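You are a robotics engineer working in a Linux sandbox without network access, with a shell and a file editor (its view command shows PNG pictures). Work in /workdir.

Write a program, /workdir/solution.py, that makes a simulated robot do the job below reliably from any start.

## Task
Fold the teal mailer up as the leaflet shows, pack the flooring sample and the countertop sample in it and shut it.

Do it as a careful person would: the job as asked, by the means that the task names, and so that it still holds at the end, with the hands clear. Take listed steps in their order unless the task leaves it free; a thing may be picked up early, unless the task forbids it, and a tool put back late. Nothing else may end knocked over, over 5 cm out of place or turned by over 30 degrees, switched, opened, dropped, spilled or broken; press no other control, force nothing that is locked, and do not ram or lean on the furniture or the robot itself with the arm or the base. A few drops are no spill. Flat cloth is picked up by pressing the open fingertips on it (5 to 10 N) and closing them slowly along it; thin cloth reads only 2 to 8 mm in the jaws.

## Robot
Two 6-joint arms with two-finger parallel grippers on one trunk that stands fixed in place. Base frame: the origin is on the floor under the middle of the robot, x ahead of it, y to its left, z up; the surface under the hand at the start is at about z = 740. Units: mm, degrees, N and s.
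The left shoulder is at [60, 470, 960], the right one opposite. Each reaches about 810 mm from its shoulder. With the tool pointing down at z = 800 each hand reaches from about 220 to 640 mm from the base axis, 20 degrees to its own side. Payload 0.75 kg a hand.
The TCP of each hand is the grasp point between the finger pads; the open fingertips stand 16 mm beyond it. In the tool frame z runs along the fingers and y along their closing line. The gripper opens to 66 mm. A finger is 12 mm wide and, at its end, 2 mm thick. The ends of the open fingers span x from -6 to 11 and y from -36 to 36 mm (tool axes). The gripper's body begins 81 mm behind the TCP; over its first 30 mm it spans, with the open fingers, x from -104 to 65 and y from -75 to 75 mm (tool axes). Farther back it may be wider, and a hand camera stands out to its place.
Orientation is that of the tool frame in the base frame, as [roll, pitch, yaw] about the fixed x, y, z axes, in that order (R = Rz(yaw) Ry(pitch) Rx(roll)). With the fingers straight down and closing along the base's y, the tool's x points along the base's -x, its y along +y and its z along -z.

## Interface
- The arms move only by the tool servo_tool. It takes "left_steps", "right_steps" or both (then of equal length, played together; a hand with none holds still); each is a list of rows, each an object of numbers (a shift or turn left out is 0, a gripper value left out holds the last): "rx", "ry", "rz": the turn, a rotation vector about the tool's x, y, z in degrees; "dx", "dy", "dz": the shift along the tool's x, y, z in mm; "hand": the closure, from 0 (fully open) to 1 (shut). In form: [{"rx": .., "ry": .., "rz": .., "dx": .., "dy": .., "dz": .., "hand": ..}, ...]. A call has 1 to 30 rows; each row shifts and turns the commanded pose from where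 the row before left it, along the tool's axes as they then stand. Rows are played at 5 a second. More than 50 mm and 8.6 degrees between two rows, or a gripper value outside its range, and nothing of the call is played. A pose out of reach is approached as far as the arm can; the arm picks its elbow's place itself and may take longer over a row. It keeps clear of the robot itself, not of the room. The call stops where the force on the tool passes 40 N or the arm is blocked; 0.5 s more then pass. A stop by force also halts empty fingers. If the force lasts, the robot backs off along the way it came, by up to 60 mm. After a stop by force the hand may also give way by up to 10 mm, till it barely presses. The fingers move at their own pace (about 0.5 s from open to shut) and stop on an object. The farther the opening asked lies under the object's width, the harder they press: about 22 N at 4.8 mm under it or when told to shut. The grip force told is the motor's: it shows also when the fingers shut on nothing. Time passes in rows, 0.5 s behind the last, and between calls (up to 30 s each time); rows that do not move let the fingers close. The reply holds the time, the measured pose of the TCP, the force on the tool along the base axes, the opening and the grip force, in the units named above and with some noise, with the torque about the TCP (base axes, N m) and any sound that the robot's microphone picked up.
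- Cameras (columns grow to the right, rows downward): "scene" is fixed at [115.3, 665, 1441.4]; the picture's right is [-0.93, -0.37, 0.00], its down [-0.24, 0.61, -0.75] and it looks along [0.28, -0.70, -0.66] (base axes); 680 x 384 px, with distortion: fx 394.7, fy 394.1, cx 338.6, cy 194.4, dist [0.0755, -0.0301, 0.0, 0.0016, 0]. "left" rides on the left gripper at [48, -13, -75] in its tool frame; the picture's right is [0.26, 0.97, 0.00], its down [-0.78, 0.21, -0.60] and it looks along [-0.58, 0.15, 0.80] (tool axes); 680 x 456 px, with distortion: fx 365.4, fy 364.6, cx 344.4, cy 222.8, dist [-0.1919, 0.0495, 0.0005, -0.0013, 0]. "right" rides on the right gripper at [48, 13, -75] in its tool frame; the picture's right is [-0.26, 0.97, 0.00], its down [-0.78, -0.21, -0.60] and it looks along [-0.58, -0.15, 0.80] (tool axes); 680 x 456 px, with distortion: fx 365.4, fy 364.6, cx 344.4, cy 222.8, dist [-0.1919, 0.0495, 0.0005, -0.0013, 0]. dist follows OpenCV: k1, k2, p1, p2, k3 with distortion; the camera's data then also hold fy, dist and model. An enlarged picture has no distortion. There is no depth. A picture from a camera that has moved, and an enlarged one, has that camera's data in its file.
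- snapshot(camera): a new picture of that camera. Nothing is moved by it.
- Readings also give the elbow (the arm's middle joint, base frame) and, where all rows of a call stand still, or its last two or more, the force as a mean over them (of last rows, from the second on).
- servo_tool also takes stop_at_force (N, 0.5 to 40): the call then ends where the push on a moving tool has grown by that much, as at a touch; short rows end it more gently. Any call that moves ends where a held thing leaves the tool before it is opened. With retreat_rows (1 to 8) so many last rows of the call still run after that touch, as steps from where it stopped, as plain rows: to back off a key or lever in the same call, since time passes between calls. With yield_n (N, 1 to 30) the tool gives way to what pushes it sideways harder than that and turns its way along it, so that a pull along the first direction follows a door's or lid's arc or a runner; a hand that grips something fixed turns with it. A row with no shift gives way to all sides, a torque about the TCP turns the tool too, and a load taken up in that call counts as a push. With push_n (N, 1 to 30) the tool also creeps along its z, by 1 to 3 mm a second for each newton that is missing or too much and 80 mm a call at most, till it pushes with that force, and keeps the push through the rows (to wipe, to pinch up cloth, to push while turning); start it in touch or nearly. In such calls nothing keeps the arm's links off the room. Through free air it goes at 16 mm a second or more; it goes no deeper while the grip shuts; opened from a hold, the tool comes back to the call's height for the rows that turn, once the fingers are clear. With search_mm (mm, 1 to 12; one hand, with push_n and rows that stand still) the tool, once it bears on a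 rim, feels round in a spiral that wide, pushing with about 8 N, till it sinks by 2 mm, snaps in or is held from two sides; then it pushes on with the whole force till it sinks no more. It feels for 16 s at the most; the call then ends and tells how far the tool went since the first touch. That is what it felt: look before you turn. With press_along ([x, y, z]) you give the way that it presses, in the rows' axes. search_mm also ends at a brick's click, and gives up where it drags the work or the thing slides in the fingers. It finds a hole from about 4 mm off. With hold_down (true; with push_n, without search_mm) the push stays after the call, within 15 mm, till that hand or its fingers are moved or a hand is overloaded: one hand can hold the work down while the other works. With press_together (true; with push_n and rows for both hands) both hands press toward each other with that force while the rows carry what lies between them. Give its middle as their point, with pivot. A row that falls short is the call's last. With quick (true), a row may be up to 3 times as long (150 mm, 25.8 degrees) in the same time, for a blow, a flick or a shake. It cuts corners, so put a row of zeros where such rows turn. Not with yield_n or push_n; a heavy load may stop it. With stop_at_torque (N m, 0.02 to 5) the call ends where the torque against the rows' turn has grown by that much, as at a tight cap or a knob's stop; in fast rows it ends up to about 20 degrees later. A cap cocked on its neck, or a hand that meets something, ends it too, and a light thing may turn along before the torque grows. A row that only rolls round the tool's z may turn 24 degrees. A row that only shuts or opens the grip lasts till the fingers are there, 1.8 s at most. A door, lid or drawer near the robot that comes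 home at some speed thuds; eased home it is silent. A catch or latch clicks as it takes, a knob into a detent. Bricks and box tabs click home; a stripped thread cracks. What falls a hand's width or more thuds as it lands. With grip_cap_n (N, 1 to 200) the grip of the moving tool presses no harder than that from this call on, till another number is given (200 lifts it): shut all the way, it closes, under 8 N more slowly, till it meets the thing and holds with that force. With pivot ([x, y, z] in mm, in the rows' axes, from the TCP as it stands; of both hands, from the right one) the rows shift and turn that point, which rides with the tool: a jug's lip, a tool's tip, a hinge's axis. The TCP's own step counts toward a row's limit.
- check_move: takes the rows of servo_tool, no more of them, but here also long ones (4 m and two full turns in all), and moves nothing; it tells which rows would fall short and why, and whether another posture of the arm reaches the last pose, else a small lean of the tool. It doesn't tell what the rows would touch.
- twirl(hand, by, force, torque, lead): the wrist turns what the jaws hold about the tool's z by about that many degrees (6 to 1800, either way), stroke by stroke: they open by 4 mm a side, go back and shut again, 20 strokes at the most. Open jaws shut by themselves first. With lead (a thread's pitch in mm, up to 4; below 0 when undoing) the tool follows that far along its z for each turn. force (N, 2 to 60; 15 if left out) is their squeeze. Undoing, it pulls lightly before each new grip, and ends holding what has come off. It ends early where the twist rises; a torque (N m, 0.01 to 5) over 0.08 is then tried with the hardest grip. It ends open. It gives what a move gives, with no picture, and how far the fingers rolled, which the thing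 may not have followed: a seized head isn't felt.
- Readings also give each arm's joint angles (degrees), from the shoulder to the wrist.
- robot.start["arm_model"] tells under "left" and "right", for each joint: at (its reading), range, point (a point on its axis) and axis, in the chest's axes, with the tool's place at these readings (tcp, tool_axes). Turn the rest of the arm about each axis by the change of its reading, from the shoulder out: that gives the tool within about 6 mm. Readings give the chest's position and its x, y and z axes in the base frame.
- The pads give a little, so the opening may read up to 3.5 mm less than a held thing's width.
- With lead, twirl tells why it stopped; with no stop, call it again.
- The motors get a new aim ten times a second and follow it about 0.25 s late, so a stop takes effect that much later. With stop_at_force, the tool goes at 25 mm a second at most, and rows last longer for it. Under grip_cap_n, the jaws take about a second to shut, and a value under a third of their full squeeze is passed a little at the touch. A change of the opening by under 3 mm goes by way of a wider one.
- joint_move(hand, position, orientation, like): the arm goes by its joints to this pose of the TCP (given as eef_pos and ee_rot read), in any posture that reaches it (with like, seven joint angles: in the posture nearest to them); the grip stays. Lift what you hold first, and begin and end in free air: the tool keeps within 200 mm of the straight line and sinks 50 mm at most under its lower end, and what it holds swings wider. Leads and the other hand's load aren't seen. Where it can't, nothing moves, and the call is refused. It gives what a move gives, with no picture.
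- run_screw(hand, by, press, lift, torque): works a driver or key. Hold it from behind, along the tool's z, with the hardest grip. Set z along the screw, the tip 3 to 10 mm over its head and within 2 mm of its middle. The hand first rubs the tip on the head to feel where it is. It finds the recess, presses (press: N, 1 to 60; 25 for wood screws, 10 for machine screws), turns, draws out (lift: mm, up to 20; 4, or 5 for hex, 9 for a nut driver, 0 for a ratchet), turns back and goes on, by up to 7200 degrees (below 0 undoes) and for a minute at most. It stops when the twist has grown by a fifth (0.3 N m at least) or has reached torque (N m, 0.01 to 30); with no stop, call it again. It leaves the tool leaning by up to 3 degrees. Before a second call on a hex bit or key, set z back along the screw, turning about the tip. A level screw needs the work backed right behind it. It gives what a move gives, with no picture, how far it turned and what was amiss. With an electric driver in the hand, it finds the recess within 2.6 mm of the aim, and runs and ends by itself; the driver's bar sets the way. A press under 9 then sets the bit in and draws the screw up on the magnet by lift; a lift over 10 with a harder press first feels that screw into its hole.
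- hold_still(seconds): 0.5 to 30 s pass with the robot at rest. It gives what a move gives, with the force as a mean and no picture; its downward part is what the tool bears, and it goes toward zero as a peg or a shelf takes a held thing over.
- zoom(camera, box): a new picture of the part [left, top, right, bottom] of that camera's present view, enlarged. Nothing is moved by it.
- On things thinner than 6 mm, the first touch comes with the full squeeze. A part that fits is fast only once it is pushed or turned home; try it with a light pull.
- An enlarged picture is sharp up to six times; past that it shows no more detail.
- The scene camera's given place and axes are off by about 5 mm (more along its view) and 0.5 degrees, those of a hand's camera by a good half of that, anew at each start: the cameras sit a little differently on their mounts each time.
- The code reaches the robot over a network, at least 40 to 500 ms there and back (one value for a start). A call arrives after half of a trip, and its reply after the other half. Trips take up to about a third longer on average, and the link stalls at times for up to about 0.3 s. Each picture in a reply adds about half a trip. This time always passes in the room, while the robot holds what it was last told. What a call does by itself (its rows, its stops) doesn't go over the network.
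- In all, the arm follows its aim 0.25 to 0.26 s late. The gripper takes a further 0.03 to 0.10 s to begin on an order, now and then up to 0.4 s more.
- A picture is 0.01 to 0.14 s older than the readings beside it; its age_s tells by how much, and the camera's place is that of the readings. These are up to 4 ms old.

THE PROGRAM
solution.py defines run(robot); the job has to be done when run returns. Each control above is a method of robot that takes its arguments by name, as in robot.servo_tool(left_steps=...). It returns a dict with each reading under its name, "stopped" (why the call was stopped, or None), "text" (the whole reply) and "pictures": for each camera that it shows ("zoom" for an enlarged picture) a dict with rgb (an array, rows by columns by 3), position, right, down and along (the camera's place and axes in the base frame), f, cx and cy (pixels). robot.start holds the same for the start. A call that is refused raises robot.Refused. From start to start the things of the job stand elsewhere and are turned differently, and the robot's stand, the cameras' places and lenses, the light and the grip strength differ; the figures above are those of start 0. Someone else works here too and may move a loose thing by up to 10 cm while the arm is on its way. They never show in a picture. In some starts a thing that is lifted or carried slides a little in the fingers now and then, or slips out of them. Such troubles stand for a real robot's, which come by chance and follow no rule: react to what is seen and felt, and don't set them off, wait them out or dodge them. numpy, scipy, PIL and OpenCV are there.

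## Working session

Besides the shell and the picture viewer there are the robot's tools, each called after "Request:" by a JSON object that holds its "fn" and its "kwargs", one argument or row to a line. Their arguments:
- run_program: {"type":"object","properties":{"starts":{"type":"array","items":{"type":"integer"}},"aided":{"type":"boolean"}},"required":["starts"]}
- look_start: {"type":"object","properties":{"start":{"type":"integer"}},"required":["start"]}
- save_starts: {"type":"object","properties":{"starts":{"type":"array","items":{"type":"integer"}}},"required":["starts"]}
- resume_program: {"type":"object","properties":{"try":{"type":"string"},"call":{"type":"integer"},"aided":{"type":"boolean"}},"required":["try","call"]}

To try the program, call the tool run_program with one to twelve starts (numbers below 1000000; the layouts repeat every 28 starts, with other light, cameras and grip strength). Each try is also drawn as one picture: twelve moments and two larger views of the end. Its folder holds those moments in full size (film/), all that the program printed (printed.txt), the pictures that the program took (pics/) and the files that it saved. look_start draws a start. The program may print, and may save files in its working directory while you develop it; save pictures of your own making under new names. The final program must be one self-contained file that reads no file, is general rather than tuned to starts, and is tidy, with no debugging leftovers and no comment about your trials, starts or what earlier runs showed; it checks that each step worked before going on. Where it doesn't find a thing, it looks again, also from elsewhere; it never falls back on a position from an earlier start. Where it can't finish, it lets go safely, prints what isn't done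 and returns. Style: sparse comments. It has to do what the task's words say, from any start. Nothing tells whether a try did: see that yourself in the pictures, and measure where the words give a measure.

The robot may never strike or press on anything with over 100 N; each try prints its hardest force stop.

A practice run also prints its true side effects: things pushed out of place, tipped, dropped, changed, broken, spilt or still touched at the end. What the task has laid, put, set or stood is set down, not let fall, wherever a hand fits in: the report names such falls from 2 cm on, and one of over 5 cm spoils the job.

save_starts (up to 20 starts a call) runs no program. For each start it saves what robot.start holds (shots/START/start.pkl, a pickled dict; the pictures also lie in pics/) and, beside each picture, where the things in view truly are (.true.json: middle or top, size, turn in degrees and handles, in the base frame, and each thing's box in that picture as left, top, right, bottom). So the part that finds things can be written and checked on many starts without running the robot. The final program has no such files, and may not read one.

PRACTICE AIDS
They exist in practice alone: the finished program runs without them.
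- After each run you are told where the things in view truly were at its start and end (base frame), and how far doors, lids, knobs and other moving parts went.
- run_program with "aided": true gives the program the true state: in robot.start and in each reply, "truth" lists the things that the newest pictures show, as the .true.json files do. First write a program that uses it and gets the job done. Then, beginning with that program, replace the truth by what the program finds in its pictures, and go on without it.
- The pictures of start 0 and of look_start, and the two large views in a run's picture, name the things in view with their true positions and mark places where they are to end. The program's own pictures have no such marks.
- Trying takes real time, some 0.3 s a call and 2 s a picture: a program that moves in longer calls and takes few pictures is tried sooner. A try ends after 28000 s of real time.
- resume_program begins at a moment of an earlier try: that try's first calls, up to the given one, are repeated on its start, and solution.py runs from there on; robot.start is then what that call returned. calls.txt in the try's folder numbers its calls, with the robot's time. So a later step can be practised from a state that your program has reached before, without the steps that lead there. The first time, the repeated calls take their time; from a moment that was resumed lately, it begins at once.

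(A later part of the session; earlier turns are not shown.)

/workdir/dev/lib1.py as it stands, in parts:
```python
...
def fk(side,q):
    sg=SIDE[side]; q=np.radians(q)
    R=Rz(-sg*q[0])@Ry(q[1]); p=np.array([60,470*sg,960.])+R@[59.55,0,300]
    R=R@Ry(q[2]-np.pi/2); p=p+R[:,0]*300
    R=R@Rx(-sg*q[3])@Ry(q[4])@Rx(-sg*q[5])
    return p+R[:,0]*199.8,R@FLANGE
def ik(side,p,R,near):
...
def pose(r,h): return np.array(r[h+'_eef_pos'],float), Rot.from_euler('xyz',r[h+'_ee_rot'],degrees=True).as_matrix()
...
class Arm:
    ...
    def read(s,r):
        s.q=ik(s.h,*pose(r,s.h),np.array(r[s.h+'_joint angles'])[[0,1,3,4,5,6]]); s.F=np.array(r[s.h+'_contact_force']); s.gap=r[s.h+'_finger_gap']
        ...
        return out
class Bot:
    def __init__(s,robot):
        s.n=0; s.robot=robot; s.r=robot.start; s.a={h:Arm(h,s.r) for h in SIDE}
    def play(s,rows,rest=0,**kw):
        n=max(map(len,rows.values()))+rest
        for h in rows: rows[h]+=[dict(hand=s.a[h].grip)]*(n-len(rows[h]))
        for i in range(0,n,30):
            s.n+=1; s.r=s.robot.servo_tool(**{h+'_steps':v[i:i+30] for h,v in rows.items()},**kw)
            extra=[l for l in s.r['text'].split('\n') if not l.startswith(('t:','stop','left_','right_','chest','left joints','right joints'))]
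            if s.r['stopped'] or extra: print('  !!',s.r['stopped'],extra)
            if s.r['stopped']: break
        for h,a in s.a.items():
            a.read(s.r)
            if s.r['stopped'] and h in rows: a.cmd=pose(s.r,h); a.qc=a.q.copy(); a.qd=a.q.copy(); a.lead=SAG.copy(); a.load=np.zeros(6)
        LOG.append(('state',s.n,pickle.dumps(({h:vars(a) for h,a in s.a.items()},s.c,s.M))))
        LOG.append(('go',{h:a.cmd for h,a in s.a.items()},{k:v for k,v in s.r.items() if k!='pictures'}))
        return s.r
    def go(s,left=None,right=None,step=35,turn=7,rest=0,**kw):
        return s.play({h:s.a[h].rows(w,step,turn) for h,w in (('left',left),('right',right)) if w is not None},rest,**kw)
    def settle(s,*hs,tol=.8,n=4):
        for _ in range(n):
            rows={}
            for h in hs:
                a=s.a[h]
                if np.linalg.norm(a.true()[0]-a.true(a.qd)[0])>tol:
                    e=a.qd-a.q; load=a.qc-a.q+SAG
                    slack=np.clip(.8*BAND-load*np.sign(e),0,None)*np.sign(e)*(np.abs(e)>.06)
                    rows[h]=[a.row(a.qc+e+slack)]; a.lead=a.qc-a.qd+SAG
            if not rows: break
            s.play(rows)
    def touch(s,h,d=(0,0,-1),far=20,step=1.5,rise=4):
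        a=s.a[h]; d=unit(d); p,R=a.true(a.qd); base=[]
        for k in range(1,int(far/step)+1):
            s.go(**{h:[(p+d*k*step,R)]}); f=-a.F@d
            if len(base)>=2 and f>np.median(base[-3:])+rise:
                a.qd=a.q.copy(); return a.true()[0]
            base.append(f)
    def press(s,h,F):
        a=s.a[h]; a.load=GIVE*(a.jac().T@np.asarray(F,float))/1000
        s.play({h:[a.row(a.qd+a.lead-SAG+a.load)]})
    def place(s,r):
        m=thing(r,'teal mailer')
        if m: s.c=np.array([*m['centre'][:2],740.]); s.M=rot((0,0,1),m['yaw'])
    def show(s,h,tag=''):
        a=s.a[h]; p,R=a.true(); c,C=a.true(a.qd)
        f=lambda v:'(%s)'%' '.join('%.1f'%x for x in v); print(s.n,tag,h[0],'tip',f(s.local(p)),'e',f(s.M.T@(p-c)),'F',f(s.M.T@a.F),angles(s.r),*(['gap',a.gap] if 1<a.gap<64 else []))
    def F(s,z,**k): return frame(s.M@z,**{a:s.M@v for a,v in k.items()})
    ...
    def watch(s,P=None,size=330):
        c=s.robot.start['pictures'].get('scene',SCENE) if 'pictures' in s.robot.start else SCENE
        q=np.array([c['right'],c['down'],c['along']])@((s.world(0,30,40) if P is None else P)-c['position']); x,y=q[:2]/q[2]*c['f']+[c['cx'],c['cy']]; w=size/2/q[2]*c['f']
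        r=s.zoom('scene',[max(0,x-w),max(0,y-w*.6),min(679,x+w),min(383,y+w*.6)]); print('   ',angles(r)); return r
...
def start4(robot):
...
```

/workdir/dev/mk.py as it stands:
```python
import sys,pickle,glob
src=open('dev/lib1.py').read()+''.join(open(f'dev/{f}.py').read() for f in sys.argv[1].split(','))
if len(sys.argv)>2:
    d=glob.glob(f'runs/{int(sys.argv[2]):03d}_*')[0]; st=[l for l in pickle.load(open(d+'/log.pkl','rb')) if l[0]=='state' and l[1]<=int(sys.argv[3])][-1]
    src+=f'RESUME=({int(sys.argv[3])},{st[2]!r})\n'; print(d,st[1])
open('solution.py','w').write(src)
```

View /workdir/dev/blank.png

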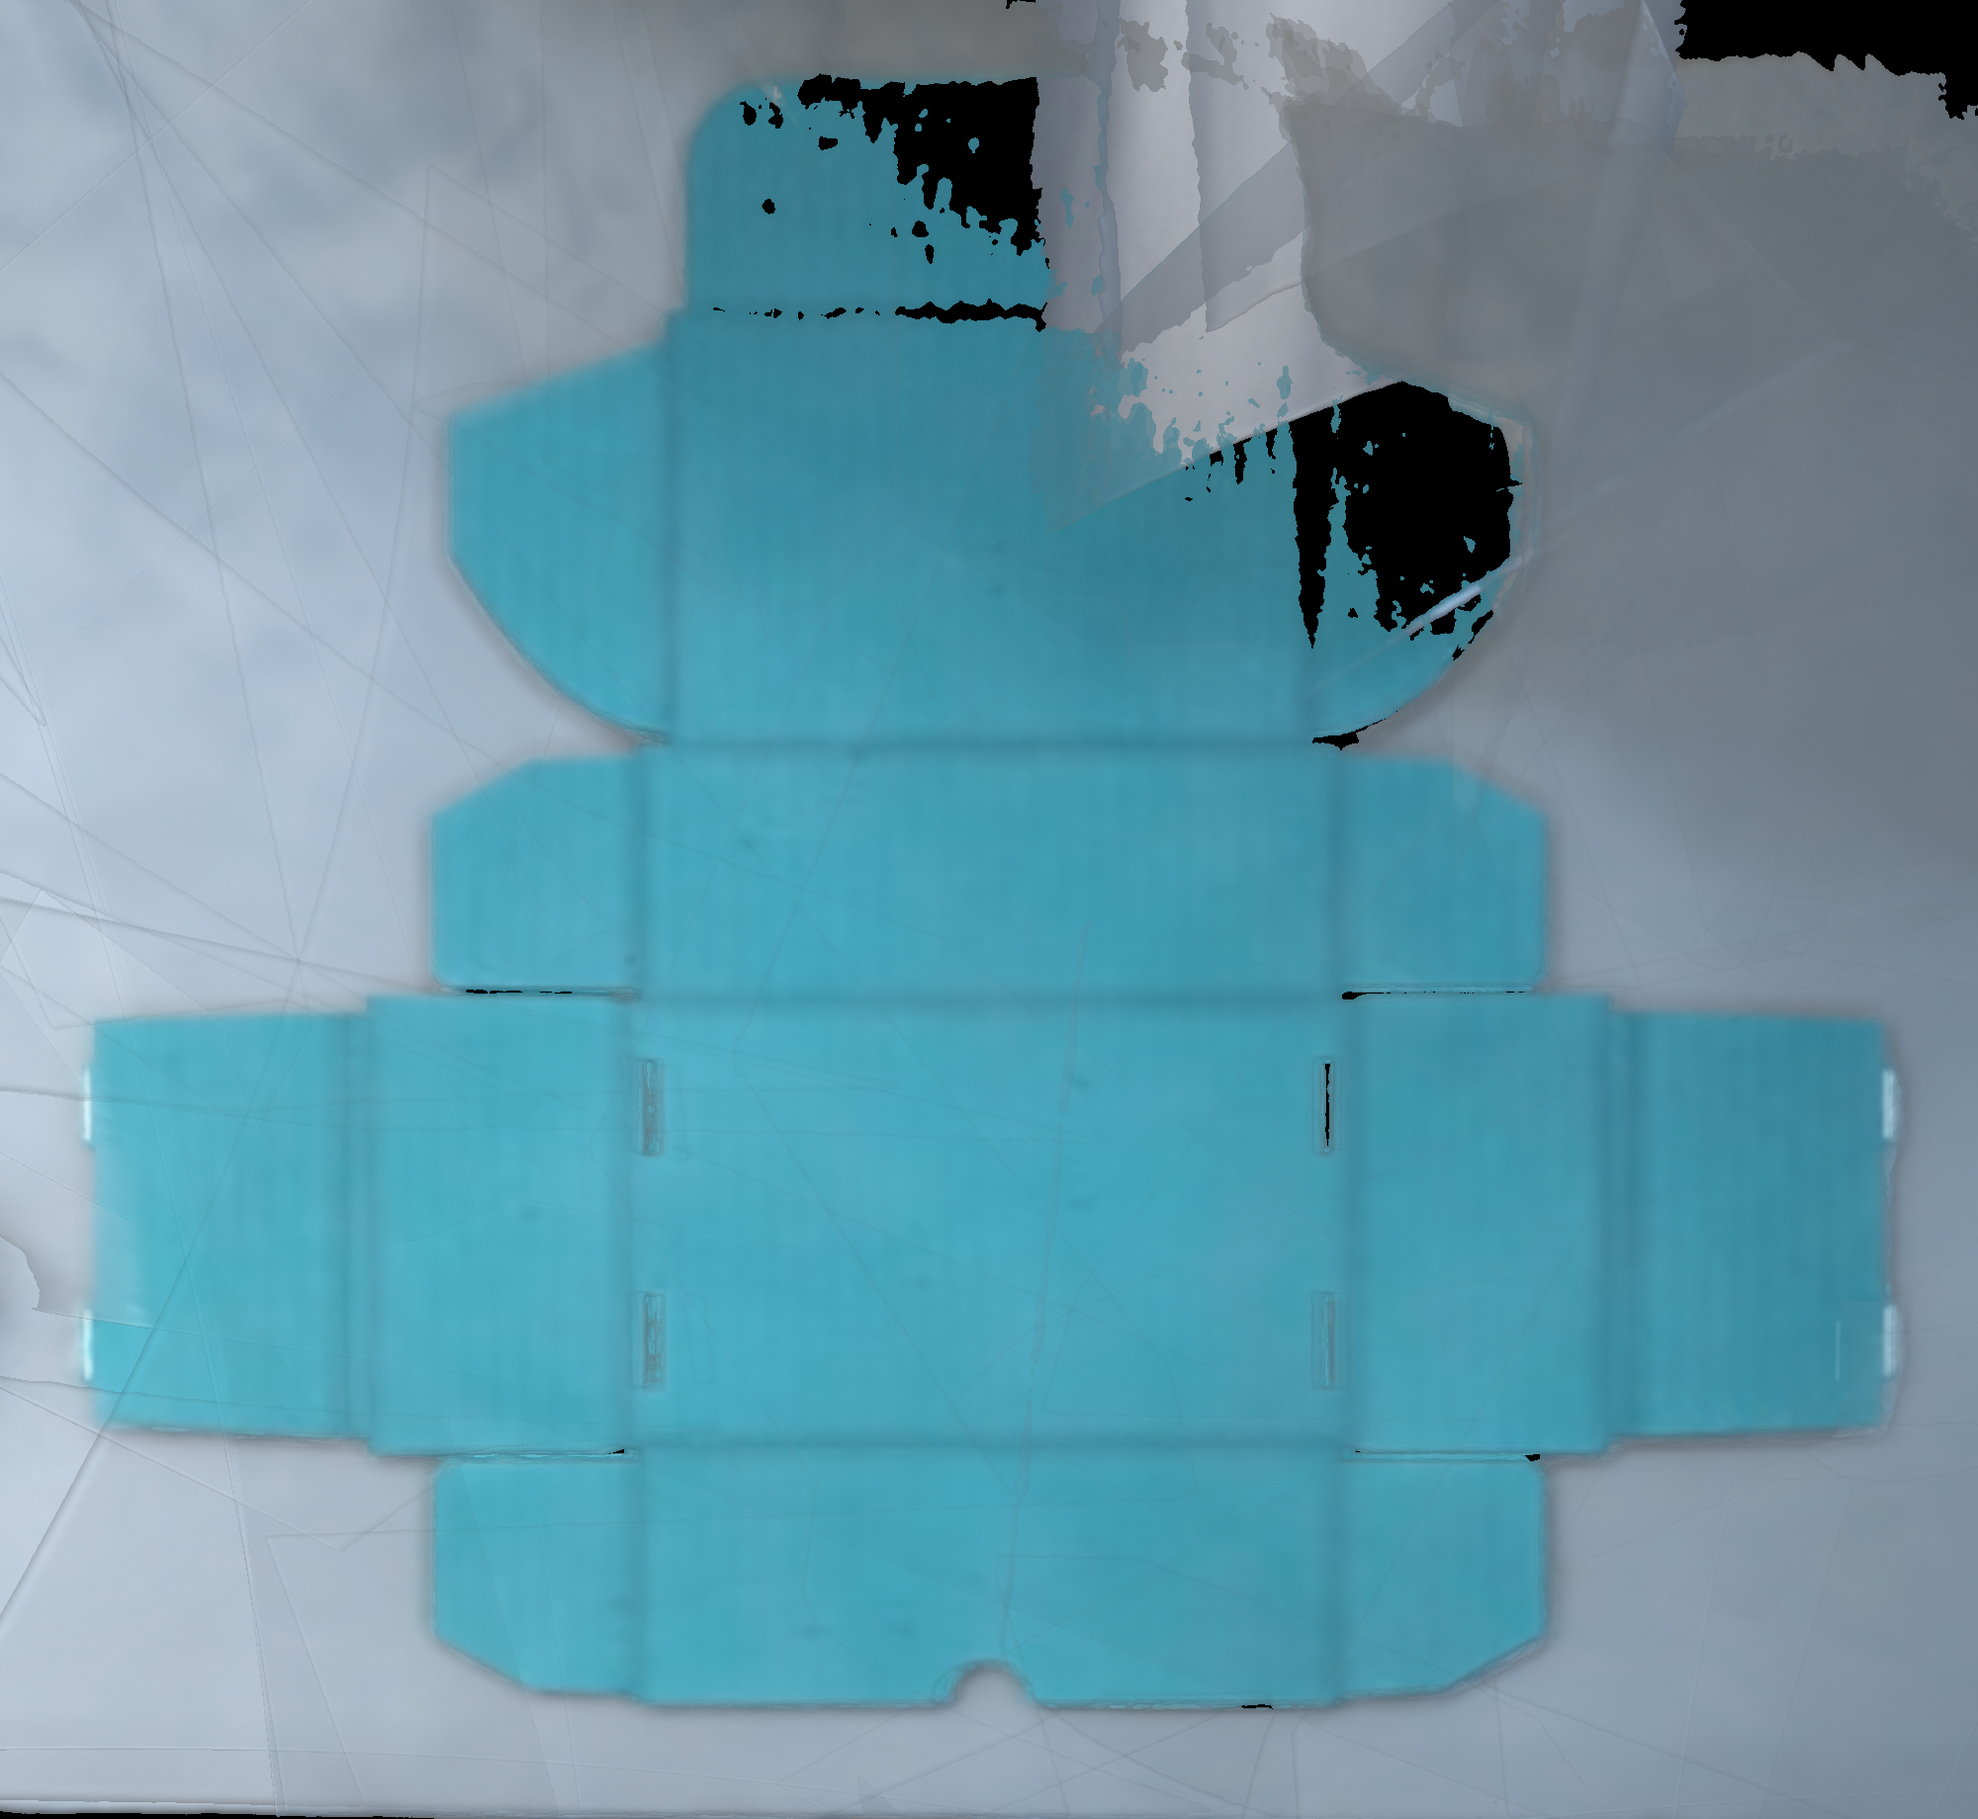

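```bash
cd /workdir && cat > dev/b1.py <<'E'
import sys,pickle,numpy as np,glob
sys.path.insert(0,'dev'); from geo import *
np.set_printoptions(precision=2,suppress=True,linewidth=200)
def grav(h,q):
    p,R,P,A=fk(h,q)
    pts=[(P[1]*.4+P[2]*.6,.8,1),((P[2]+P[3])/2,.75,2),(P[3]+R[:,2]*75,.95,5)]
    G=np.zeros(6)
    for c,m,last in pts:
        for j in range(last+1): G[j]+=np.cross(c-P[j],[0,0,-9.81*m])@A[j]/1000
    return G
for d in sorted(glob.glob('runs/011_*')):
  S=[pickle.loads(l[2])[0] for l in pickle.load(open(d+'/log.pkl','rb')) if l[0]=='state']
  for h in ('left','right'):
    E=np.array([s[h]['q']-s[h]['qc'] for s in S]); L=np.array([s[h]['lead'] for s in S]); G=np.array([grav(h,s[h]['q']) for s in S])
    BAND=np.array([.15,1.05,.4,.25,.3,.3])
    print(d,h)
    for j in range(6):
        m=np.abs(L[:,j])>.99*BAND[j]; dd=np.sign(L[m,j]); g=G[m,j]
        X=np.c_[np.ones(m.sum()),g,dd,dd*np.abs(g)] if j in(1,2,4) else np.c_[np.ones(m.sum()),dd]
        c=np.linalg.lstsq(X,E[m,j],rcond=None)[0]; print('  ',j,m.sum(),c,'rms %.2f'%np.std(E[m,j]-X@c),'G',g.min().round(1),g.max().round(1))
E
python3 dev/b1.py
```

```text
runs/011_start1 left
   0 23 [-0.01 -0.23] rms 0.16 G 0.0 0.0
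   1 24 [-0.56  0.13 -0.41 -0.09] rms 0.18 G 3.1 9.4
   2 24 [ 0.15 -0.03 -0.58  0.05] rms 0.37 G 2.4 3.8
   3 24 [ 0.16 -0.08] rms 0.56 G -0.3 -0.1
   4 22 [ 0.16 -0.23 -0.3   0.19] rms 0.26 G -0.3 0.2
   5 24 [-0.2  -0.18] rms 0.44 G -0.0 0.0
runs/011_start1 right
   0 24 [ 0.03 -0.13] rms 0.15 G 0.0 0.0
   1 22 [-0.18  0.07 -0.35 -0.1 ] rms 0.21 G 3.7 9.0
   2 24 [ 0.58 -0.1  -0.51 -0.03] rms 0.30 G 2.8 3.8
   3 24 [ 0.4  -0.29] rms 0.43 G -0.3 0.1
   4 24 [ 0.02 -1.17 -0.31 -0.39] rms 0.20 G -0.2 0.2
   5 24 [-0.28 -0.2 ] rms 0.48 G -0.0 0.0
runs/011_start2 left
   0 23 [ 0.01 -0.23] rms 0.15 G 0.0 0.0
   1 24 [-0.14  0.07 -0.36 -0.12] rms 0.15 G 3.1 9.3
   2 24 [-0.21  0.08 -0.09 -0.13] rms 0.27 G 2.4 3.8
   3 24 [ 0.44 -0.1 ] rms 0.52 G -0.3 -0.1
   4 22 [ 0.31 -0.64 -0.38  0.19] rms 0.23 G -0.3 0.2
   5 24 [-0.3  -0.18] rms 0.48 G -0.0 0.0
runs/011_start2 right
   0 24 [-0.07 -0.21] rms 0.15 G 0.0 0.0
   1 22 [-0.55  0.17 -0.55 -0.09] rms 0.15 G 3.7 9.0
   2 24 [ 0.89 -0.29 -0.49 -0.01] rms 0.23 G 2.8 3.8
   3 24 [-0.   -0.25] rms 0.46 G -0.3 0.1
   4 24 [ 0.12 -0.88 -0.23  0.1 ] rms 0.25 G -0.2 0.2
   5 24 [-0.05 -0.22] rms 0.32 G -0.0 0.0
runs/011_start3 left
   0 23 [-0.   -0.18] rms 0.15 G 0.0 0.0
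   1 24 [-0.3   0.11 -0.42 -0.1 ] rms 0.15 G 3.1 9.3
   2 24 [-0.13  0.04 -0.09 -0.1 ] rms 0.18 G 2.4 3.8
   3 24 [ 0.3  -0.09] rms 0.43 G -0.3 -0.1
   4 22 [ 0.26 -0.67 -0.16 -0.79] rms 0.16 G -0.3 0.2
   5 24 [-0.29 -0.22] rms 0.35 G -0.0 0.0
runs/011_start3 right
   0 24 [-0.01 -0.21] rms 0.12 G 0.0 0.0
   1 22 [-0.95  0.2  -0.43 -0.09] rms 0.13 G 3.7 9.0
   2 24 [ 0.93 -0.26 -0.16 -0.07] rms 0.23 G 2.8 3.8
   3 24 [-0.19 -0.28] rms 0.58 G -0.3 0.1
   4 24 [-0.04 -0.58 -0.17 -2.13] rms 0.20 G -0.2 0.2
   5 24 [-0.02 -0.28] rms 0.46 G -0.0 0.0
runs/011_start4 left
   0 23 [ 0.07 -0.21] rms 0.10 G 0.0 0.0
   1 24 [-0.64  0.16 -0.51 -0.09] rms 0.13 G 3.1 9.4
   2 24 [ 0.31 -0.12 -0.25 -0.07] rms 0.22 G 2.4 3.8
   3 24 [-0.14 -0.05] rms 0.51 G -0.3 -0.1
   4 22 [ 0.1  -0.05 -0.41  0.4 ] rms 0.18 G -0.3 0.2
   5 24 [-0.   -0.13] rms 0.40 G -0.0 0.0
runs/011_start4 right
   0 24 [-0.02 -0.15] rms 0.13 G 0.0 0.0
   1 22 [-0.27  0.1  -0.39 -0.12] rms 0.13 G 3.7 9.0
   2 24 [ 0.33 -0.1  -0.27 -0.07] rms 0.17 G 2.8 3.8
   3 24 [ 0.24 -0.2 ] rms 0.50 G -0.3 0.1
   4 24 [ 0.2  -0.68 -0.24 -0.26] rms 0.18 G -0.2 0.2
   5 24 [-0.11 -0.13] rms 0.44 G -0.0 0.0
```

```bash
cd /workdir && cat > dev/b2.py <<'E'
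import sys,pickle,numpy as np,glob
sys.path.insert(0,'dev'); from geo import *
np.set_printoptions(precision=2,suppress=True,linewidth=200)
exec(open('dev/b1.py').read().split('for d in')[0])
BAND=np.array([.15,1.05,.4,.25,.3,.3])
for d in sorted(glob.glob('runs/011_*')):
  S=[pickle.loads(l[2])[0] for l in pickle.load(open(d+'/log.pkl','rb')) if l[0]=='state']
  st=pickle.load(open('shots/%s/start.pkl'%d.split('start')[1],'rb'))
  for h in ('left','right'):
    p0=np.array(st[h+'_eef_pos']); R0=Rot.from_euler('xyz',st[h+'_ee_rot'],degrees=True).as_matrix()
    Q=np.array([s[h]['q'] for s in S]); L=np.array([s[h]['lead'] for s in S]); G=np.array([grav(h,q) for q in Q]); D=np.sign(L)*(np.abs(L)>.99*BAND)
    def res(x,show=False):
        Rx=Rot.from_rotvec(np.radians(x[3:6])).as_matrix()
        E=np.array([s[h]['q']-ik(h,Rx@(s[h]['cmd'][0]-p0)+p0+x[:3],Rx@s[h]['cmd'][1],s[h]['q']) for s in S]); out=[]
        for j in range(6):
            m=D[:,j]!=0; dd=D[m,j]; g=G[m,j]
            X=np.c_[g,dd,dd*np.abs(g)] if j in(1,2) else np.c_[g,dd] if j in (3,4) else np.c_[dd]
            c=np.linalg.lstsq(X,E[m,j],rcond=None)[0]; out.append(E[m,j]-X@c)
            if show: print('  ',j,c,'rms %.2f'%np.std(out[-1]),end=';')
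        return np.concatenate(out)
    r=least_squares(res,np.zeros(6),diff_step=1e-3,x_scale=1); Rx=Rot.from_rotvec(np.radians(r.x[3:6])).as_matrix()
    print(d,h,r.x,Rot.from_matrix(Rx@R0).as_euler('xyz',degrees=True),p0+r.x[:3]); res(r.x,True); print()
E
python3 dev/b2.py
```

```text
runs/011_start1 left [-0.73 -0.1   8.92 -0.79 -0.89 -0.05] [-179.72    0.29  179.84] [385.47 160.3  991.52]
   0 [-0.28] rms 0.18;   1 [ 0.2  -0.45 -0.08] rms 0.19;   2 [ 0.01 -0.58  0.04] rms 0.37;   3 [ 0.09 -0.2 ] rms 0.22;   4 [ 1.14 -0.25] rms 0.24;   5 [-0.31] rms 0.25;
runs/011_start1 right [-0.39  0.18  6.89  0.82 -0.66  0.11] [ 179.78    0.17 -179.78] [ 331.31 -122.42 1038.19]
   0 [-0.14] rms 0.14;   1 [ 0.13 -0.43 -0.09] rms 0.20;   2 [ 0.16 -0.33 -0.09] rms 0.30;   3 [ 0.15 -0.32] rms 0.16;   4 [-0.31 -0.33] rms 0.21;   5 [-0.22] rms 0.30;
runs/011_start2 left [-0.98 -0.19 10.77 -1.03 -0.81 -0.14] [-179.67    0.41  179.86] [ 342.82   84.51 1019.87]
   0 [-0.27] rms 0.14;   1 [ 0.2  -0.44 -0.11] rms 0.18;   2 [ 0.08 -0.08 -0.14] rms 0.28;   3 [-0.01 -0.21] rms 0.21;   4 [ 0.8  -0.35] rms 0.22;   5 [-0.29] rms 0.29;
runs/011_start2 right [ 1.09  0.11  5.24  0.6  -0.84 -0.01] [ 179.8     0.34 -179.91] [ 340.09 -245.09 1073.34]
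   0 [-0.19] rms 0.15;   1 [ 0.15 -0.4  -0.11] rms 0.14;   2 [ 0.18 -0.17 -0.1 ] rms 0.23;   3 [ 0.12 -0.23] rms 0.20;   4 [-0.53 -0.24] rms 0.20;   5 [-0.22] rms 0.26;
runs/011_start3 left [-1.12  0.55  6.92 -0.75 -0.53 -0.14] [-179.75    0.13  179.85] [ 326.88  133.95 1057.72]
   0 [-0.21] rms 0.17;   1 [ 0.17 -0.41 -0.1 ] rms 0.13;   2 [ 0.04 -0.09 -0.1 ] rms 0.18;   3 [ 0.16 -0.15] rms 0.28;   4 [ 0.67 -0.27] rms 0.18;   5 [-0.29] rms 0.29;
runs/011_start3 right [ 1.56  0.97  9.15  0.84 -1.23 -0.03] [ 179.56    0.83 -179.93] [ 424.46 -262.13 1005.05]
   0 [-0.21] rms 0.12;   1 [ 0.17 -0.29 -0.11] rms 0.13;   2 [ 0.22  0.18 -0.17] rms 0.21;   3 [ 1.48 -0.25] rms 0.20;   4 [ 0.36 -0.35] rms 0.23;   5 [-0.29] rms 0.25;
runs/011_start4 left [ 1.44 -1.4   7.03 -0.5  -0.94 -0.11] [-179.9     0.34  179.89] [429.24 219.1  988.93]
   0 [-0.19] rms 0.09;   1 [ 0.13 -0.37 -0.1 ] rms 0.12;   2 [ 0.14 -0.22 -0.08] rms 0.16;   3 [ 0.34 -0.2 ] rms 0.23;   4 [ 0.01 -0.36] rms 0.14;   5 [-0.23] rms 0.30;
runs/011_start4 right [ 0.04 -0.09  8.8   0.86 -0.76 -0.01] [179.74   0.36 179.99] [ 333.04 -120.49 1050.4 ]
   0 [-0.15] rms 0.13;   1 [ 0.17 -0.55 -0.1 ] rms 0.15;   2 [ 0.13 -0.13 -0.12] rms 0.18;   3 [ 0.43 -0.19] rms 0.20;   4 [ 0.03 -0.26] rms 0.17;   5 [-0.14] rms 0.28;
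```

```bash
cd /workdir
python3 - <<'E'
s=open('/workdir/dev/lib1.py').read()
a=s.index('BAND=np.array'); b=s.index('class Bot')
new='''GIVE=np.array([.2,.2,.16,.8,.42,1.])
TIP=np.array([5.5,0,16.])
def gravity(q):
    q=np.radians(q); a=q[1]+q[2]-np.pi/2
    r1=59.55*np.cos(q[1])+300*np.sin(q[1]); r2=300*np.cos(a); r3=75*(np.cos(a)*np.cos(q[4])-np.sin(a)*np.sin(q[4])*np.cos(q[3]))
    g3=.75*r2/2+.95*(r2+r3)
    return np.array([0,(.48+1.7)*r1+g3,g3,0,0,0])*.00981
def lag(q):
    g=gravity(q); return g*[0,.16,.13,0,0,0],np.array([.2,.42,.2,.22,.3,.25])+.1*np.abs(g)
class Arm:
    def __init__(s,h,r):
        s.h=h; s.tip=TIP.copy(); s.off=np.zeros(6); s.read(r); s.cmd=(pose(r,h)[0]+[0,0,8],np.diag([-1.,1,-1])); s.qc=s.q.copy(); s.qd=s.q.copy(); s.slack=np.zeros(6); s.bias=np.zeros(6); s.load=np.zeros(6); s.grip=1-r[h+'_finger_gap']/66.1; s.grip=float(np.clip(s.grip,0,1))
    def read(s,r):
        s.q=ik(s.h,*pose(r,s.h),np.array(r[s.h+'_joint angles'])[[0,1,3,4,5,6]]); s.F=np.array(r[s.h+'_contact_force']); s.gap=r[s.h+'_finger_gap']
    def true(s,q=None):
        p,R=fk(s.h,(s.q if q is None else q)+s.off); return p+R@s.tip,R
    def joints(s,p,R): return ik(s.h,p-R@s.tip,R,s.qd+s.off)-s.off
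    def jac(s,q=None):
        q=s.q if q is None else q; p=s.true(q)[0]
        return np.array([(s.true(q+d*.01)[0]-p)/np.radians(.01) for d in np.eye(6)]).T
    def row(s,qc=None):
        if qc is None: sag,band=lag(s.qd); qc=s.qd+s.slack*band-sag+s.load+s.bias
        p,R=fk(s.h,qc); p0,R0=s.cmd; d=R0.T@(p-p0); w=np.degrees(Rot.from_matrix(R0.T@R).as_rotvec()); s.cmd=(p,R); s.qc=qc
        return dict(dx=d[0],dy=d[1],dz=d[2],rx=w[0],ry=w[1],rz=w[2],hand=s.grip)
    def rows(s,way,step,turn):
        out=[]; p,R=s.true(s.qd)
        for w in way:
            p1=np.asarray(w[0],float); R1=R if w[1] is None else w[1]
            rv=Rot.from_matrix(R.T@R1).as_rotvec(); g0=s.grip; g1=w[2] if len(w)>2 and w[2] is not None else g0
            n=int(max(1,np.ceil(np.linalg.norm(p1-p)/step),np.ceil(np.degrees(np.linalg.norm(rv))/turn)))
            for t in np.arange(1,n+1)/n:
                q=s.joints(p+(p1-p)*t,R@Rot.from_rotvec(rv*t).as_matrix()); s.grip=float(g0+(g1-g0)*t)
                s.slack=np.clip(s.slack+(q-s.qd)/.12,-1,1); s.qd=q
                if len(w)>3: s.load=GIVE*(s.jac(q).T@np.asarray(w[3],float))/1000
                out.append(s.row())
            p,R=p1,R1
        return out
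'''
s=s[:a]+new+s[b:]
s=s.replace("a.lead=SAG.copy(); a.load=np.zeros(6)","a.slack=np.zeros(6); a.load=np.zeros(6)")
a=s.index('    def settle'); b=s.index('    def touch')
s=s[:a]+'''    def settle(s,*hs,tol=.8,n=4):
        for _ in range(n):
            rows={}
            for h in hs:
                a=s.a[h]
                if np.linalg.norm(a.true()[0]-a.true(a.qd)[0])>tol:
                    e=a.qd-a.q; m=np.abs(e)>.06; same=a.slack*np.sign(e)>.6
                    a.bias=a.bias+e*m*np.where(same,1,.5); a.slack=np.where(m,np.sign(e),a.slack); rows[h]=[a.row()]
            if not rows: break
            s.play(rows)
'''+s[b:]
s=s.replace("s.play({h:[a.row(a.qd+a.lead-SAG+a.load)]})","s.play({h:[a.row()]})")
open('/workdir/dev/lib2.py','w').write(s)
E
sed -i 's/lib1/lib2/' dev/mk.py
cat > dev/e7.py <<'E'
def main(robot):
    b=start4(robot); W=b.world; F=b.F; L=b.a['left']; A=b.a['right']; M=lambda *v:b.M@np.array(v,float)
    Rl=F((.57,0,-.82),x=(-1,0,0)); s,c=np.sin(np.radians(45)),np.cos(np.radians(45)); Rr=F((-s,0,-c),x=(0,-1,0))
    A.tip=np.array([5.5,-34,16])
    b.go(left=[(W(-20,-10,100),Rl,0),(W(-20,-10,11),Rl)],right=[(W(150,-85,100),Rr,0),(W(150,-85,8),Rr)]); b.show('left'); b.show('right')
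    b.touch('left'); b.show('left'); b.press('left',(0,0,-15)); b.show('left'); b.place(b.r)
    z0=b.touch('right')[2]-740; b.show('right','table')
    def arc(th,r): return W(90+r*np.cos(np.radians(th)),-85,z0+r*np.sin(np.radians(th)))
    b.go(right=[(arc(0,50),Rr,0,(0,0,-2))],step=3); b.show('right','edge')
    b.go(right=[(arc(0,49),Rr,0,M(-8,0,0))],step=3); b.show('right','load')
    for th in (5,12,20,30,40):
        b.go(right=[(arc(th,49),Rr,0,M(-8*np.cos(np.radians(th)),0,-4*np.sin(np.radians(th))))],step=3); b.show('right',th)
    b.watch(W(110,-85,10),200)
    b.go(right=[(arc(40,62),Rr,0,(0,0,0)),(arc(20,60),Rr),(arc(2,58),Rr)],step=10); b.show('right','released')
E
python3 dev/mk.py e7
```

```text
(no output)
```

Request:
{"fn": "run_program", "kwargs": {
  "starts": [4],
  "aided": true
}}

```text
start 4: the program ran to its end; ended at 35 s after 32 calls; force stops 0; side effects: mailer is still touched; picture: runs/012_start4/film.png
truly, at the start (base frame, mm): teal mailer middle [339.0, 38.0, 741.0], turned -89.0 degrees; flooring sample middle [428.0, -337.0, 748.0], turned 99.0 degrees; teal mailer inside top [343.0, 38.0, 743.0], turned -89.0 degrees; countertop sample middle [332.0, 350.0, 748.0], turned 54.0 degrees; teal mailer left back ear middle [425.0, 155.0, 741.0], turned to 0.0 degrees (shut 90.0, open 0.0); teal mailer left wall top middle [337.0, 200.0, 741.0], turned to 0.0 degrees (shut 90.0, open 0.0); teal mailer left inner wall middle [336.0, 235.0, 741.0], turned to 0.0 degrees (shut 90.0, open 0.0); teal mailer left outer wall middle [337.0, 164.0, 741.0], turned to -0.0 degrees (shut 90.0, open 0.0); teal mailer left lid wing middle [514.0, 147.0, 741.0], turned to 0.0 degrees (shut 90.0, open 0.0); teal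 mailer right wall top middle [341.0, -124.0, 741.0], turned to 0.0 degrees (shut 90.0, open 0.0); teal mailer back wall middle [428.0, 40.0, 741.0], turned to -0.0 degrees (shut 90.0, open 0.0); teal mailer right outer wall middle [341.0, -88.0, 741.0], turned to -0.0 degrees (shut 90.0, open 0.0); teal mailer right inner wall middle [342.0, -159.0, 741.0], turned to 0.0 degrees (shut 90.0, open 0.0); teal mailer left front ear middle [250.0, 152.0, 741.0], turned to -0.0 degrees (shut 90.0, open 0.0); teal mailer lid middle [515.0, 41.0, 741.0], turned to -0.0 degrees (shut 90.0, open 0.0); teal mailer right front ear middle [253.0, -78.0, 741.0], turned to -0.0 degrees (shut 90.0, open 0.0)
truly, at the end (base frame, mm): teal mailer middle [342.0, 31.0, 741.0], turned -89.0 degrees; flooring sample middle [428.0, -337.0, 748.0], turned 99.0 degrees; teal mailer inside top [346.0, 32.0, 743.0], turned -89.0 degrees; countertop sample middle [332.0, 350.0, 748.0], turned 54.0 degrees; teal mailer right front ear middle [257.0, -85.0, 747.0], turned to 11.6 degrees (shut 90.0, open 0.0); teal mailer front wall middle [253.0, 30.0, 741.0], turned to 0.0 degrees (shut 90.0, open 0.0); teal mailer right outer wall middle [345.0, -94.0, 742.0], turned to 0.0 degrees (shut 90.0, open 0.0); teal mailer right wall top middle [346.0, -130.0, 742.0], turned to -0.0 degrees (shut 90.0, open 0.0); teal mailer back wall middle [431.0, 33.0, 742.0], turned to -0.0 degrees (shut 90.0, open 0.0); teal mailer right inner wall middle [346.0, -166.0, 742.0], turned to -0.0 degrees (shut 90.0, open 0.0); teal mailer left outer wall middle [339.0, 157.0, 742.0], turned to 0.0 degrees (shut 90.0, open 0.0); teal mailer left front ear middle [252.0, 145.0, 742.0], turned to 0.0 degrees (shut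 90.0, open 0.0); teal mailer left back ear middle [427.0, 148.0, 741.0], turned to 0.0 degrees (shut 90.0, open 0.0); teal mailer left wall top middle [339.0, 193.0, 742.0], turned to -0.0 degrees (shut 90.0, open 0.0); teal mailer right back ear middle [432.0, -82.0, 742.0], turned to 0.0 degrees (shut 90.0, open 0.0); teal mailer left inner wall middle [338.0, 229.0, 742.0], turned to -0.0 degrees (shut 90.0, open 0.0)
truly, parts that move: teal mailer left back ear turns from 90 (shut) to 0 (open) degrees: 0 at the start, 0 to 0 on the way, 0 at the end; teal mailer left wall top turns from 90 (shut) to 0 (open) degrees: 0 at the start, 0 to 0 on the way, -0 at the end; teal mailer left inner wall turns from 90 (shut) to 0 (open) degrees: 0 at the start, 0 to 0 on the way, -0 at the end; teal mailer left outer wall turns from 90 (shut) to 0 (open) degrees: -0 at the start, -0 to -0 on the way, 0 at the end; teal mailer left lid wing turns from 90 (shut) to 0 (open) degrees: 0 at the start, 0 to 0 on the way, 0 at the end; teal mailer right wall top turns from 90 (shut) to 0 (open) degrees: 0 at the start, 0 to 0 on the way, -0 at the end; teal mailer back wall turns from 90 (shut) to 0 (open) degrees: -0 at the start, -0 to -0 on the way, -0 at the end; teal mailer right outer wall turns from 90 (shut) to 0 (open) degrees: -0 at the start, -0 to -0 on the way, 0 at the end
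1  l tip (-18.6 -7.9 10.0) e (1.4 2.1 -1.0) F (-4.0 -3.8 3.0) M339,38,741/-89/0 
1  r tip (149.2 -82.7 8.4) e (-0.8 2.3 0.4) F (2.9 -3.2 4.2) M339,38,741/-89/0 
14  l tip (-11.8 -4.4 5.1) e (8.2 5.6 13.6) F (-9.7 -5.3 19.4) M342,32,741/-89/0 
15  l tip (-11.4 -3.8 5.0) e (8.6 6.2 13.5) F (-5.8 -2.2 26.5) M342,32,741/-89/0 
23 table r tip (142.0 -82.9 -1.3) e (0.0 0.0 0.0) F (9.1 -6.2 13.1) M342,32,741/-89/0 
24 edge r tip (142.0 -82.9 -1.5) e (2.0 2.1 -0.2) F (15.5 -5.8 15.1) M342,32,741/-89/0 
25 load r tip (137.9 -82.4 -0.1) e (-1.1 2.6 1.1) F (13.7 -5.1 8.2) M342,32,741/-89/0 
26 5 r tip (138.1 -82.4 1.7) e (-0.7 2.6 -1.3) F (5.7 2.6 -6.2) M342,32,741/-89/0 rfe=2
27 12 r tip (137.5 -82.4 6.6) e (-0.5 2.6 -2.4) F (6.1 2.8 -6.4) M342,32,741/-89/0 rfe=7
28 20 r tip (135.9 -82.7 14.1) e (-0.2 2.3 -1.4) F (7.3 0.6 -5.8) M342,32,741/-89/0 rfe=16
29 30 r tip (133.0 -82.5 21.7) e (0.6 2.5 -1.6) F (8.4 0.1 -4.7) M342,32,741/-89/0 rfe=24
30 40 r tip (128.8 -82.4 29.1) e (1.3 2.6 -1.1) F (10.8 -1.5 -0.8) M342,32,741/-89/0 rfe=34
    M342,32,741/-89/0 rfe=34
32 released r tip (146.9 -81.7 1.7) e (-1.1 3.3 1.0) F (0.5 -1.3 4.2) M342,31,741/-89/0 rfe=12
real 48
```

```bash
cd /workdir && cat > dev/e8.py <<'E'
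def main(robot):
    b=start4(robot); W=b.world; F=b.F; L=b.a['left']; A=b.a['right']; M=lambda *v:b.M@np.array(v,float)
    s,c=np.sin(np.radians(45)),np.cos(np.radians(45)); Rr=F((-s,0,-c),x=(0,-1,0)); z0=-1.3
    def arc(th,r,v=-88): return W(90+r*np.cos(np.radians(th)),v,z0+1+r*np.sin(np.radians(th)))
    b.go(right=[(arc(2,40),Rr)],step=5); b.show('right','under')
    for th in (60,90,120,150,172):
        b.go(right=[(arc(t,38),Rr) for t in np.arange(th-50,th+1,5)],step=10); b.show('right',th)
        b.go(right=[(arc(t,38),Rr) for t in np.arange(th,th-61,-10)],step=15); b.show('right','released')
    b.go(right=[],rest=28); b.show('right','later')
    b.go(right=[],rest=28); b.show('right','later')
    b.watch(W(110,-85,10),300)
E
python3 dev/mk.py e8 12 32; ls runs/012_start4/pics
```

```text
runs/012_start4 32
000_left.json
000_left.png
000_right.json
000_right.png
000_scene.json
000_scene.png
036_zoom.json
036_zoom.png
```

Request:
{"fn": "resume_program", "kwargs": {
  "try": "runs/012_start4",
  "call": 32,
  "aided": true
}}

```text
start 4: the program ran to its end; ended at 76 s after 14 calls; force stops 0; side effects: mailer is still touched; mailer right front ear is still touched; picture: runs/013_start4/film.png
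truly, at the start (base frame, mm): teal mailer middle [339.0, 38.0, 741.0], turned -89.0 degrees; flooring sample middle [428.0, -337.0, 748.0], turned 99.0 degrees; teal mailer inside top [343.0, 38.0, 743.0], turned -89.0 degrees; countertop sample middle [332.0, 350.0, 748.0], turned 54.0 degrees; teal mailer left back ear middle [425.0, 155.0, 741.0], turned to 0.0 degrees (shut 90.0, open 0.0); teal mailer left wall top middle [337.0, 200.0, 741.0], turned to 0.0 degrees (shut 90.0, open 0.0); teal mailer left inner wall middle [336.0, 235.0, 741.0], turned to 0.0 degrees (shut 90.0, open 0.0); teal mailer left outer wall middle [337.0, 164.0, 741.0], turned to -0.0 degrees (shut 90.0, open 0.0); teal mailer left lid wing middle [514.0, 147.0, 741.0], turned to 0.0 degrees (shut 90.0, open 0.0); teal mailer right wall top middle [341.0, -124.0, 741.0], turned to 0.0 degrees (shut 90.0, open 0.0); teal mailer back wall middle [428.0, 40.0, 741.0], turned to -0.0 degrees (shut 90.0, open 0.0); teal mailer right outer wall middle [341.0, -88.0, 741.0], turned to -0.0 degrees (shut 90.0, open 0.0); teal mailer right inner wall middle [342.0, -159.0, 741.0], turned to 0.0 degrees (shut 90.0, open 0.0); teal mailer left front ear middle [250.0, 152.0, 741.0], turned to -0.0 degrees (shut 90.0, open 0.0); teal mailer lid middle [515.0, 41.0, 741.0], turned to -0.0 degrees (shut 90.0, open 0.0); teal mailer right front ear middle [253.0, -78.0, 741.0], turned to -0.0 degrees (shut 90.0, open 0.0)
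truly, at the end (base frame, mm): teal mailer middle [342.0, 31.0, 741.0], turned -89.0 degrees; flooring sample middle [428.0, -337.0, 748.0], turned 99.0 degrees; teal mailer inside top [346.0, 31.0, 743.0], turned -89.0 degrees; countertop sample middle [332.0, 350.0, 748.0], turned 54.0 degrees; teal mailer right front ear middle [256.0, -53.0, 765.0], turned to 108.0 degrees (shut 90.0, open 0.0); teal mailer front wall middle [253.0, 29.0, 741.0], turned to 0.0 degrees (shut 90.0, open 0.0); teal mailer back wall middle [431.0, 33.0, 742.0], turned to -0.0 degrees (shut 90.0, open 0.0); teal mailer left outer wall middle [339.0, 157.0, 742.0], turned to 0.0 degrees (shut 90.0, open 0.0); teal mailer right outer wall middle [345.0, -95.0, 742.0], turned to 0.0 degrees (shut 90.0, open 0.0); teal mailer left front ear middle [252.0, 144.0, 742.0], turned to 0.0 degrees (shut 90.0, open 0.0); teal mailer left back ear middle [427.0, 148.0, 741.0], turned to 0.0 degrees (shut 90.0, open 0.0); teal mailer left wall top middle [339.0, 193.0, 742.0], turned to -0.0 degrees (shut 90.0, open 0.0); teal mailer right wall top middle [346.0, -131.0, 742.0], turned to -0.0 degrees (shut 90.0, open 0.0); teal mailer right back ear middle [432.0, -82.0, 742.0], turned to 0.0 degrees (shut 90.0, open 0.0); teal mailer right inner wall middle [346.0, -166.0, 742.0], turned to -0.0 degrees (shut 90.0, open 0.0); teal mailer left inner wall middle [338.0, 228.0, 742.0], turned to -0.0 degrees (shut 90.0, open 0.0)
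truly, parts that move: teal mailer left back ear turns from 90 (shut) to 0 (open) degrees: 0 at the start, 0 to 0 on the way, 0 at the end; teal mailer left wall top turns from 90 (shut) to 0 (open) degrees: 0 at the start, 0 to 0 on the way, -0 at the end; teal mailer left inner wall turns from 90 (shut) to 0 (open) degrees: 0 at the start, 0 to 0 on the way, -0 at the end; teal mailer left outer wall turns from 90 (shut) to 0 (open) degrees: -0 at the start, -0 to -0 on the way, 0 at the end; teal mailer left lid wing turns from 90 (shut) to 0 (open) degrees: 0 at the start, 0 to 0 on the way, 0 at the end; teal mailer right wall top turns from 90 (shut) to 0 (open) degrees: 0 at the start, 0 to 0 on the way, -0 at the end; teal mailer back wall turns from 90 (shut) to 0 (open) degrees: -0 at the start, -0 to -0 on the way, -0 at the end; teal mailer right outer wall turns from 90 (shut) to 0 (open) degrees: -0 at the start, -0 to -0 on the way, 0 at the end
33 under r tip (129.9 -86.7 1.0) e (-0.1 1.3 -0.1) F (5.3 -2.6 4.4) M342,32,741/-89/0 rfe=12
34 60 r tip (109.8 -87.2 30.2) e (0.8 0.8 -2.4) F (2.5 -0.6 -5.3) M342,32,741/-89/0 fw=1 rfe=54
35 released r tip (127.0 -86.1 -0.1) e (-1.0 1.9 0.2) F (0.7 -0.6 3.3) M342,32,741/-89/0 fw=1 rfe=25
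36 90 r tip (89.8 -86.4 37.2) e (-0.2 1.6 -0.5) F (7.0 -3.2 3.6) M342,32,741/-89/0 fw=1 rfe=86
37 released r tip (121.7 -85.5 19.5) e (-1.2 2.5 0.8) F (-2.1 1.2 2.3) M342,32,741/-89/0 fw=1 rfe=42
38 120 r tip (70.0 -86.0 32.7) e (-1.0 2.0 0.1) F (5.5 -4.3 5.1) M342,32,741/-89/0 rfe=118
39 released r tip (106.9 -86.2 32.4) e (-2.1 1.8 -0.2) F (-6.4 4.3 -5.6) M342,31,741/-89/0 rfe=60
40 150 r tip (55.5 -85.5 20.2) e (-1.6 2.5 1.5) F (6.4 -3.7 5.4) M342,31,741/-89/0 rfe=149
41 released r tip (88.8 -86.2 37.2) e (-1.2 1.8 -0.5) F (-5.6 4.7 -5.2) M342,31,741/-89/0 rfe=88
42 172 r tip (49.2 -86.0 7.6) e (-3.2 2.0 2.6) F (7.0 -2.6 4.9) M342,31,741/-89/0 rfe=171
43 released r tip (74.9 -85.5 34.3) e (-0.9 2.5 -0.7) F (-6.4 4.0 -5.6) M342,31,741/-89/0 rfe=110
44 later r tip (75.6 -85.7 35.1) e (-0.2 2.3 0.1) F (-5.3 2.3 -5.3) M342,31,741/-89/0 rfe=109
45 later r tip (76.1 -85.9 36.2) e (0.3 2.1 1.2) F (-3.7 0.6 -5.4) M342,31,741/-89/0 rfe=108
    M342,31,741/-89/0 rfe=108
real 52
```

```bash
cd /workdir && cat > dev/e8.py <<'E'
def main(robot):
    b=start4(robot); W=b.world; F=b.F; L=b.a['left']; A=b.a['right']; M=lambda *v:b.M@np.array(v,float)
    s,c=np.sin(np.radians(45)),np.cos(np.radians(45)); Rr=F((-s,0,-c),x=(0,-1,0)); z0=-1.3
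    def arc(th,r,v=-88): return W(90+r*np.cos(np.radians(th)),v,z0+1+r*np.sin(np.radians(th)))
    b.go(right=[(arc(t,38),Rr) for t in np.arange(100,39,-10)],step=15); b.show('right','released')
    b.go(right=[],rest=28); b.show('right','later')
    for rest in (0,0,90):
        b.go(right=[(arc(t,38),Rr) for t in np.arange(50,175,10)],step=10,rest=rest); b.show('right',rest)
        b.go(right=[(arc(t,38),Rr) for t in np.arange(170,39,-15)],step=15); b.show('right','released')
    b.go(right=[(arc(t,38),Rr) for t in np.arange(50,175,10)]+[(arc(176,20),Rr)],step=10); b.show('right','near')
    b.go(right=[(arc(176,20),Rr,0,(0,0,-15))],step=10); b.show('right','pressed')
    b.go(right=[(arc(176,20),Rr,0,(0,0,0))]+[(arc(t,38),Rr) for t in np.arange(170,39,-15)],step=15); b.show('right','released')
    b.go(right=[],rest=28); b.show('right','later')
    b.go(right=[],rest=88); b.show('right','later')
E
python3 dev/mk.py e8 13 46; tail -3 runs/013_start4/calls.txt
```

```text
runs/013_start4 45
44 69.3 s servo_tool
45 75.6 s servo_tool
46 75.8 s zoom
```

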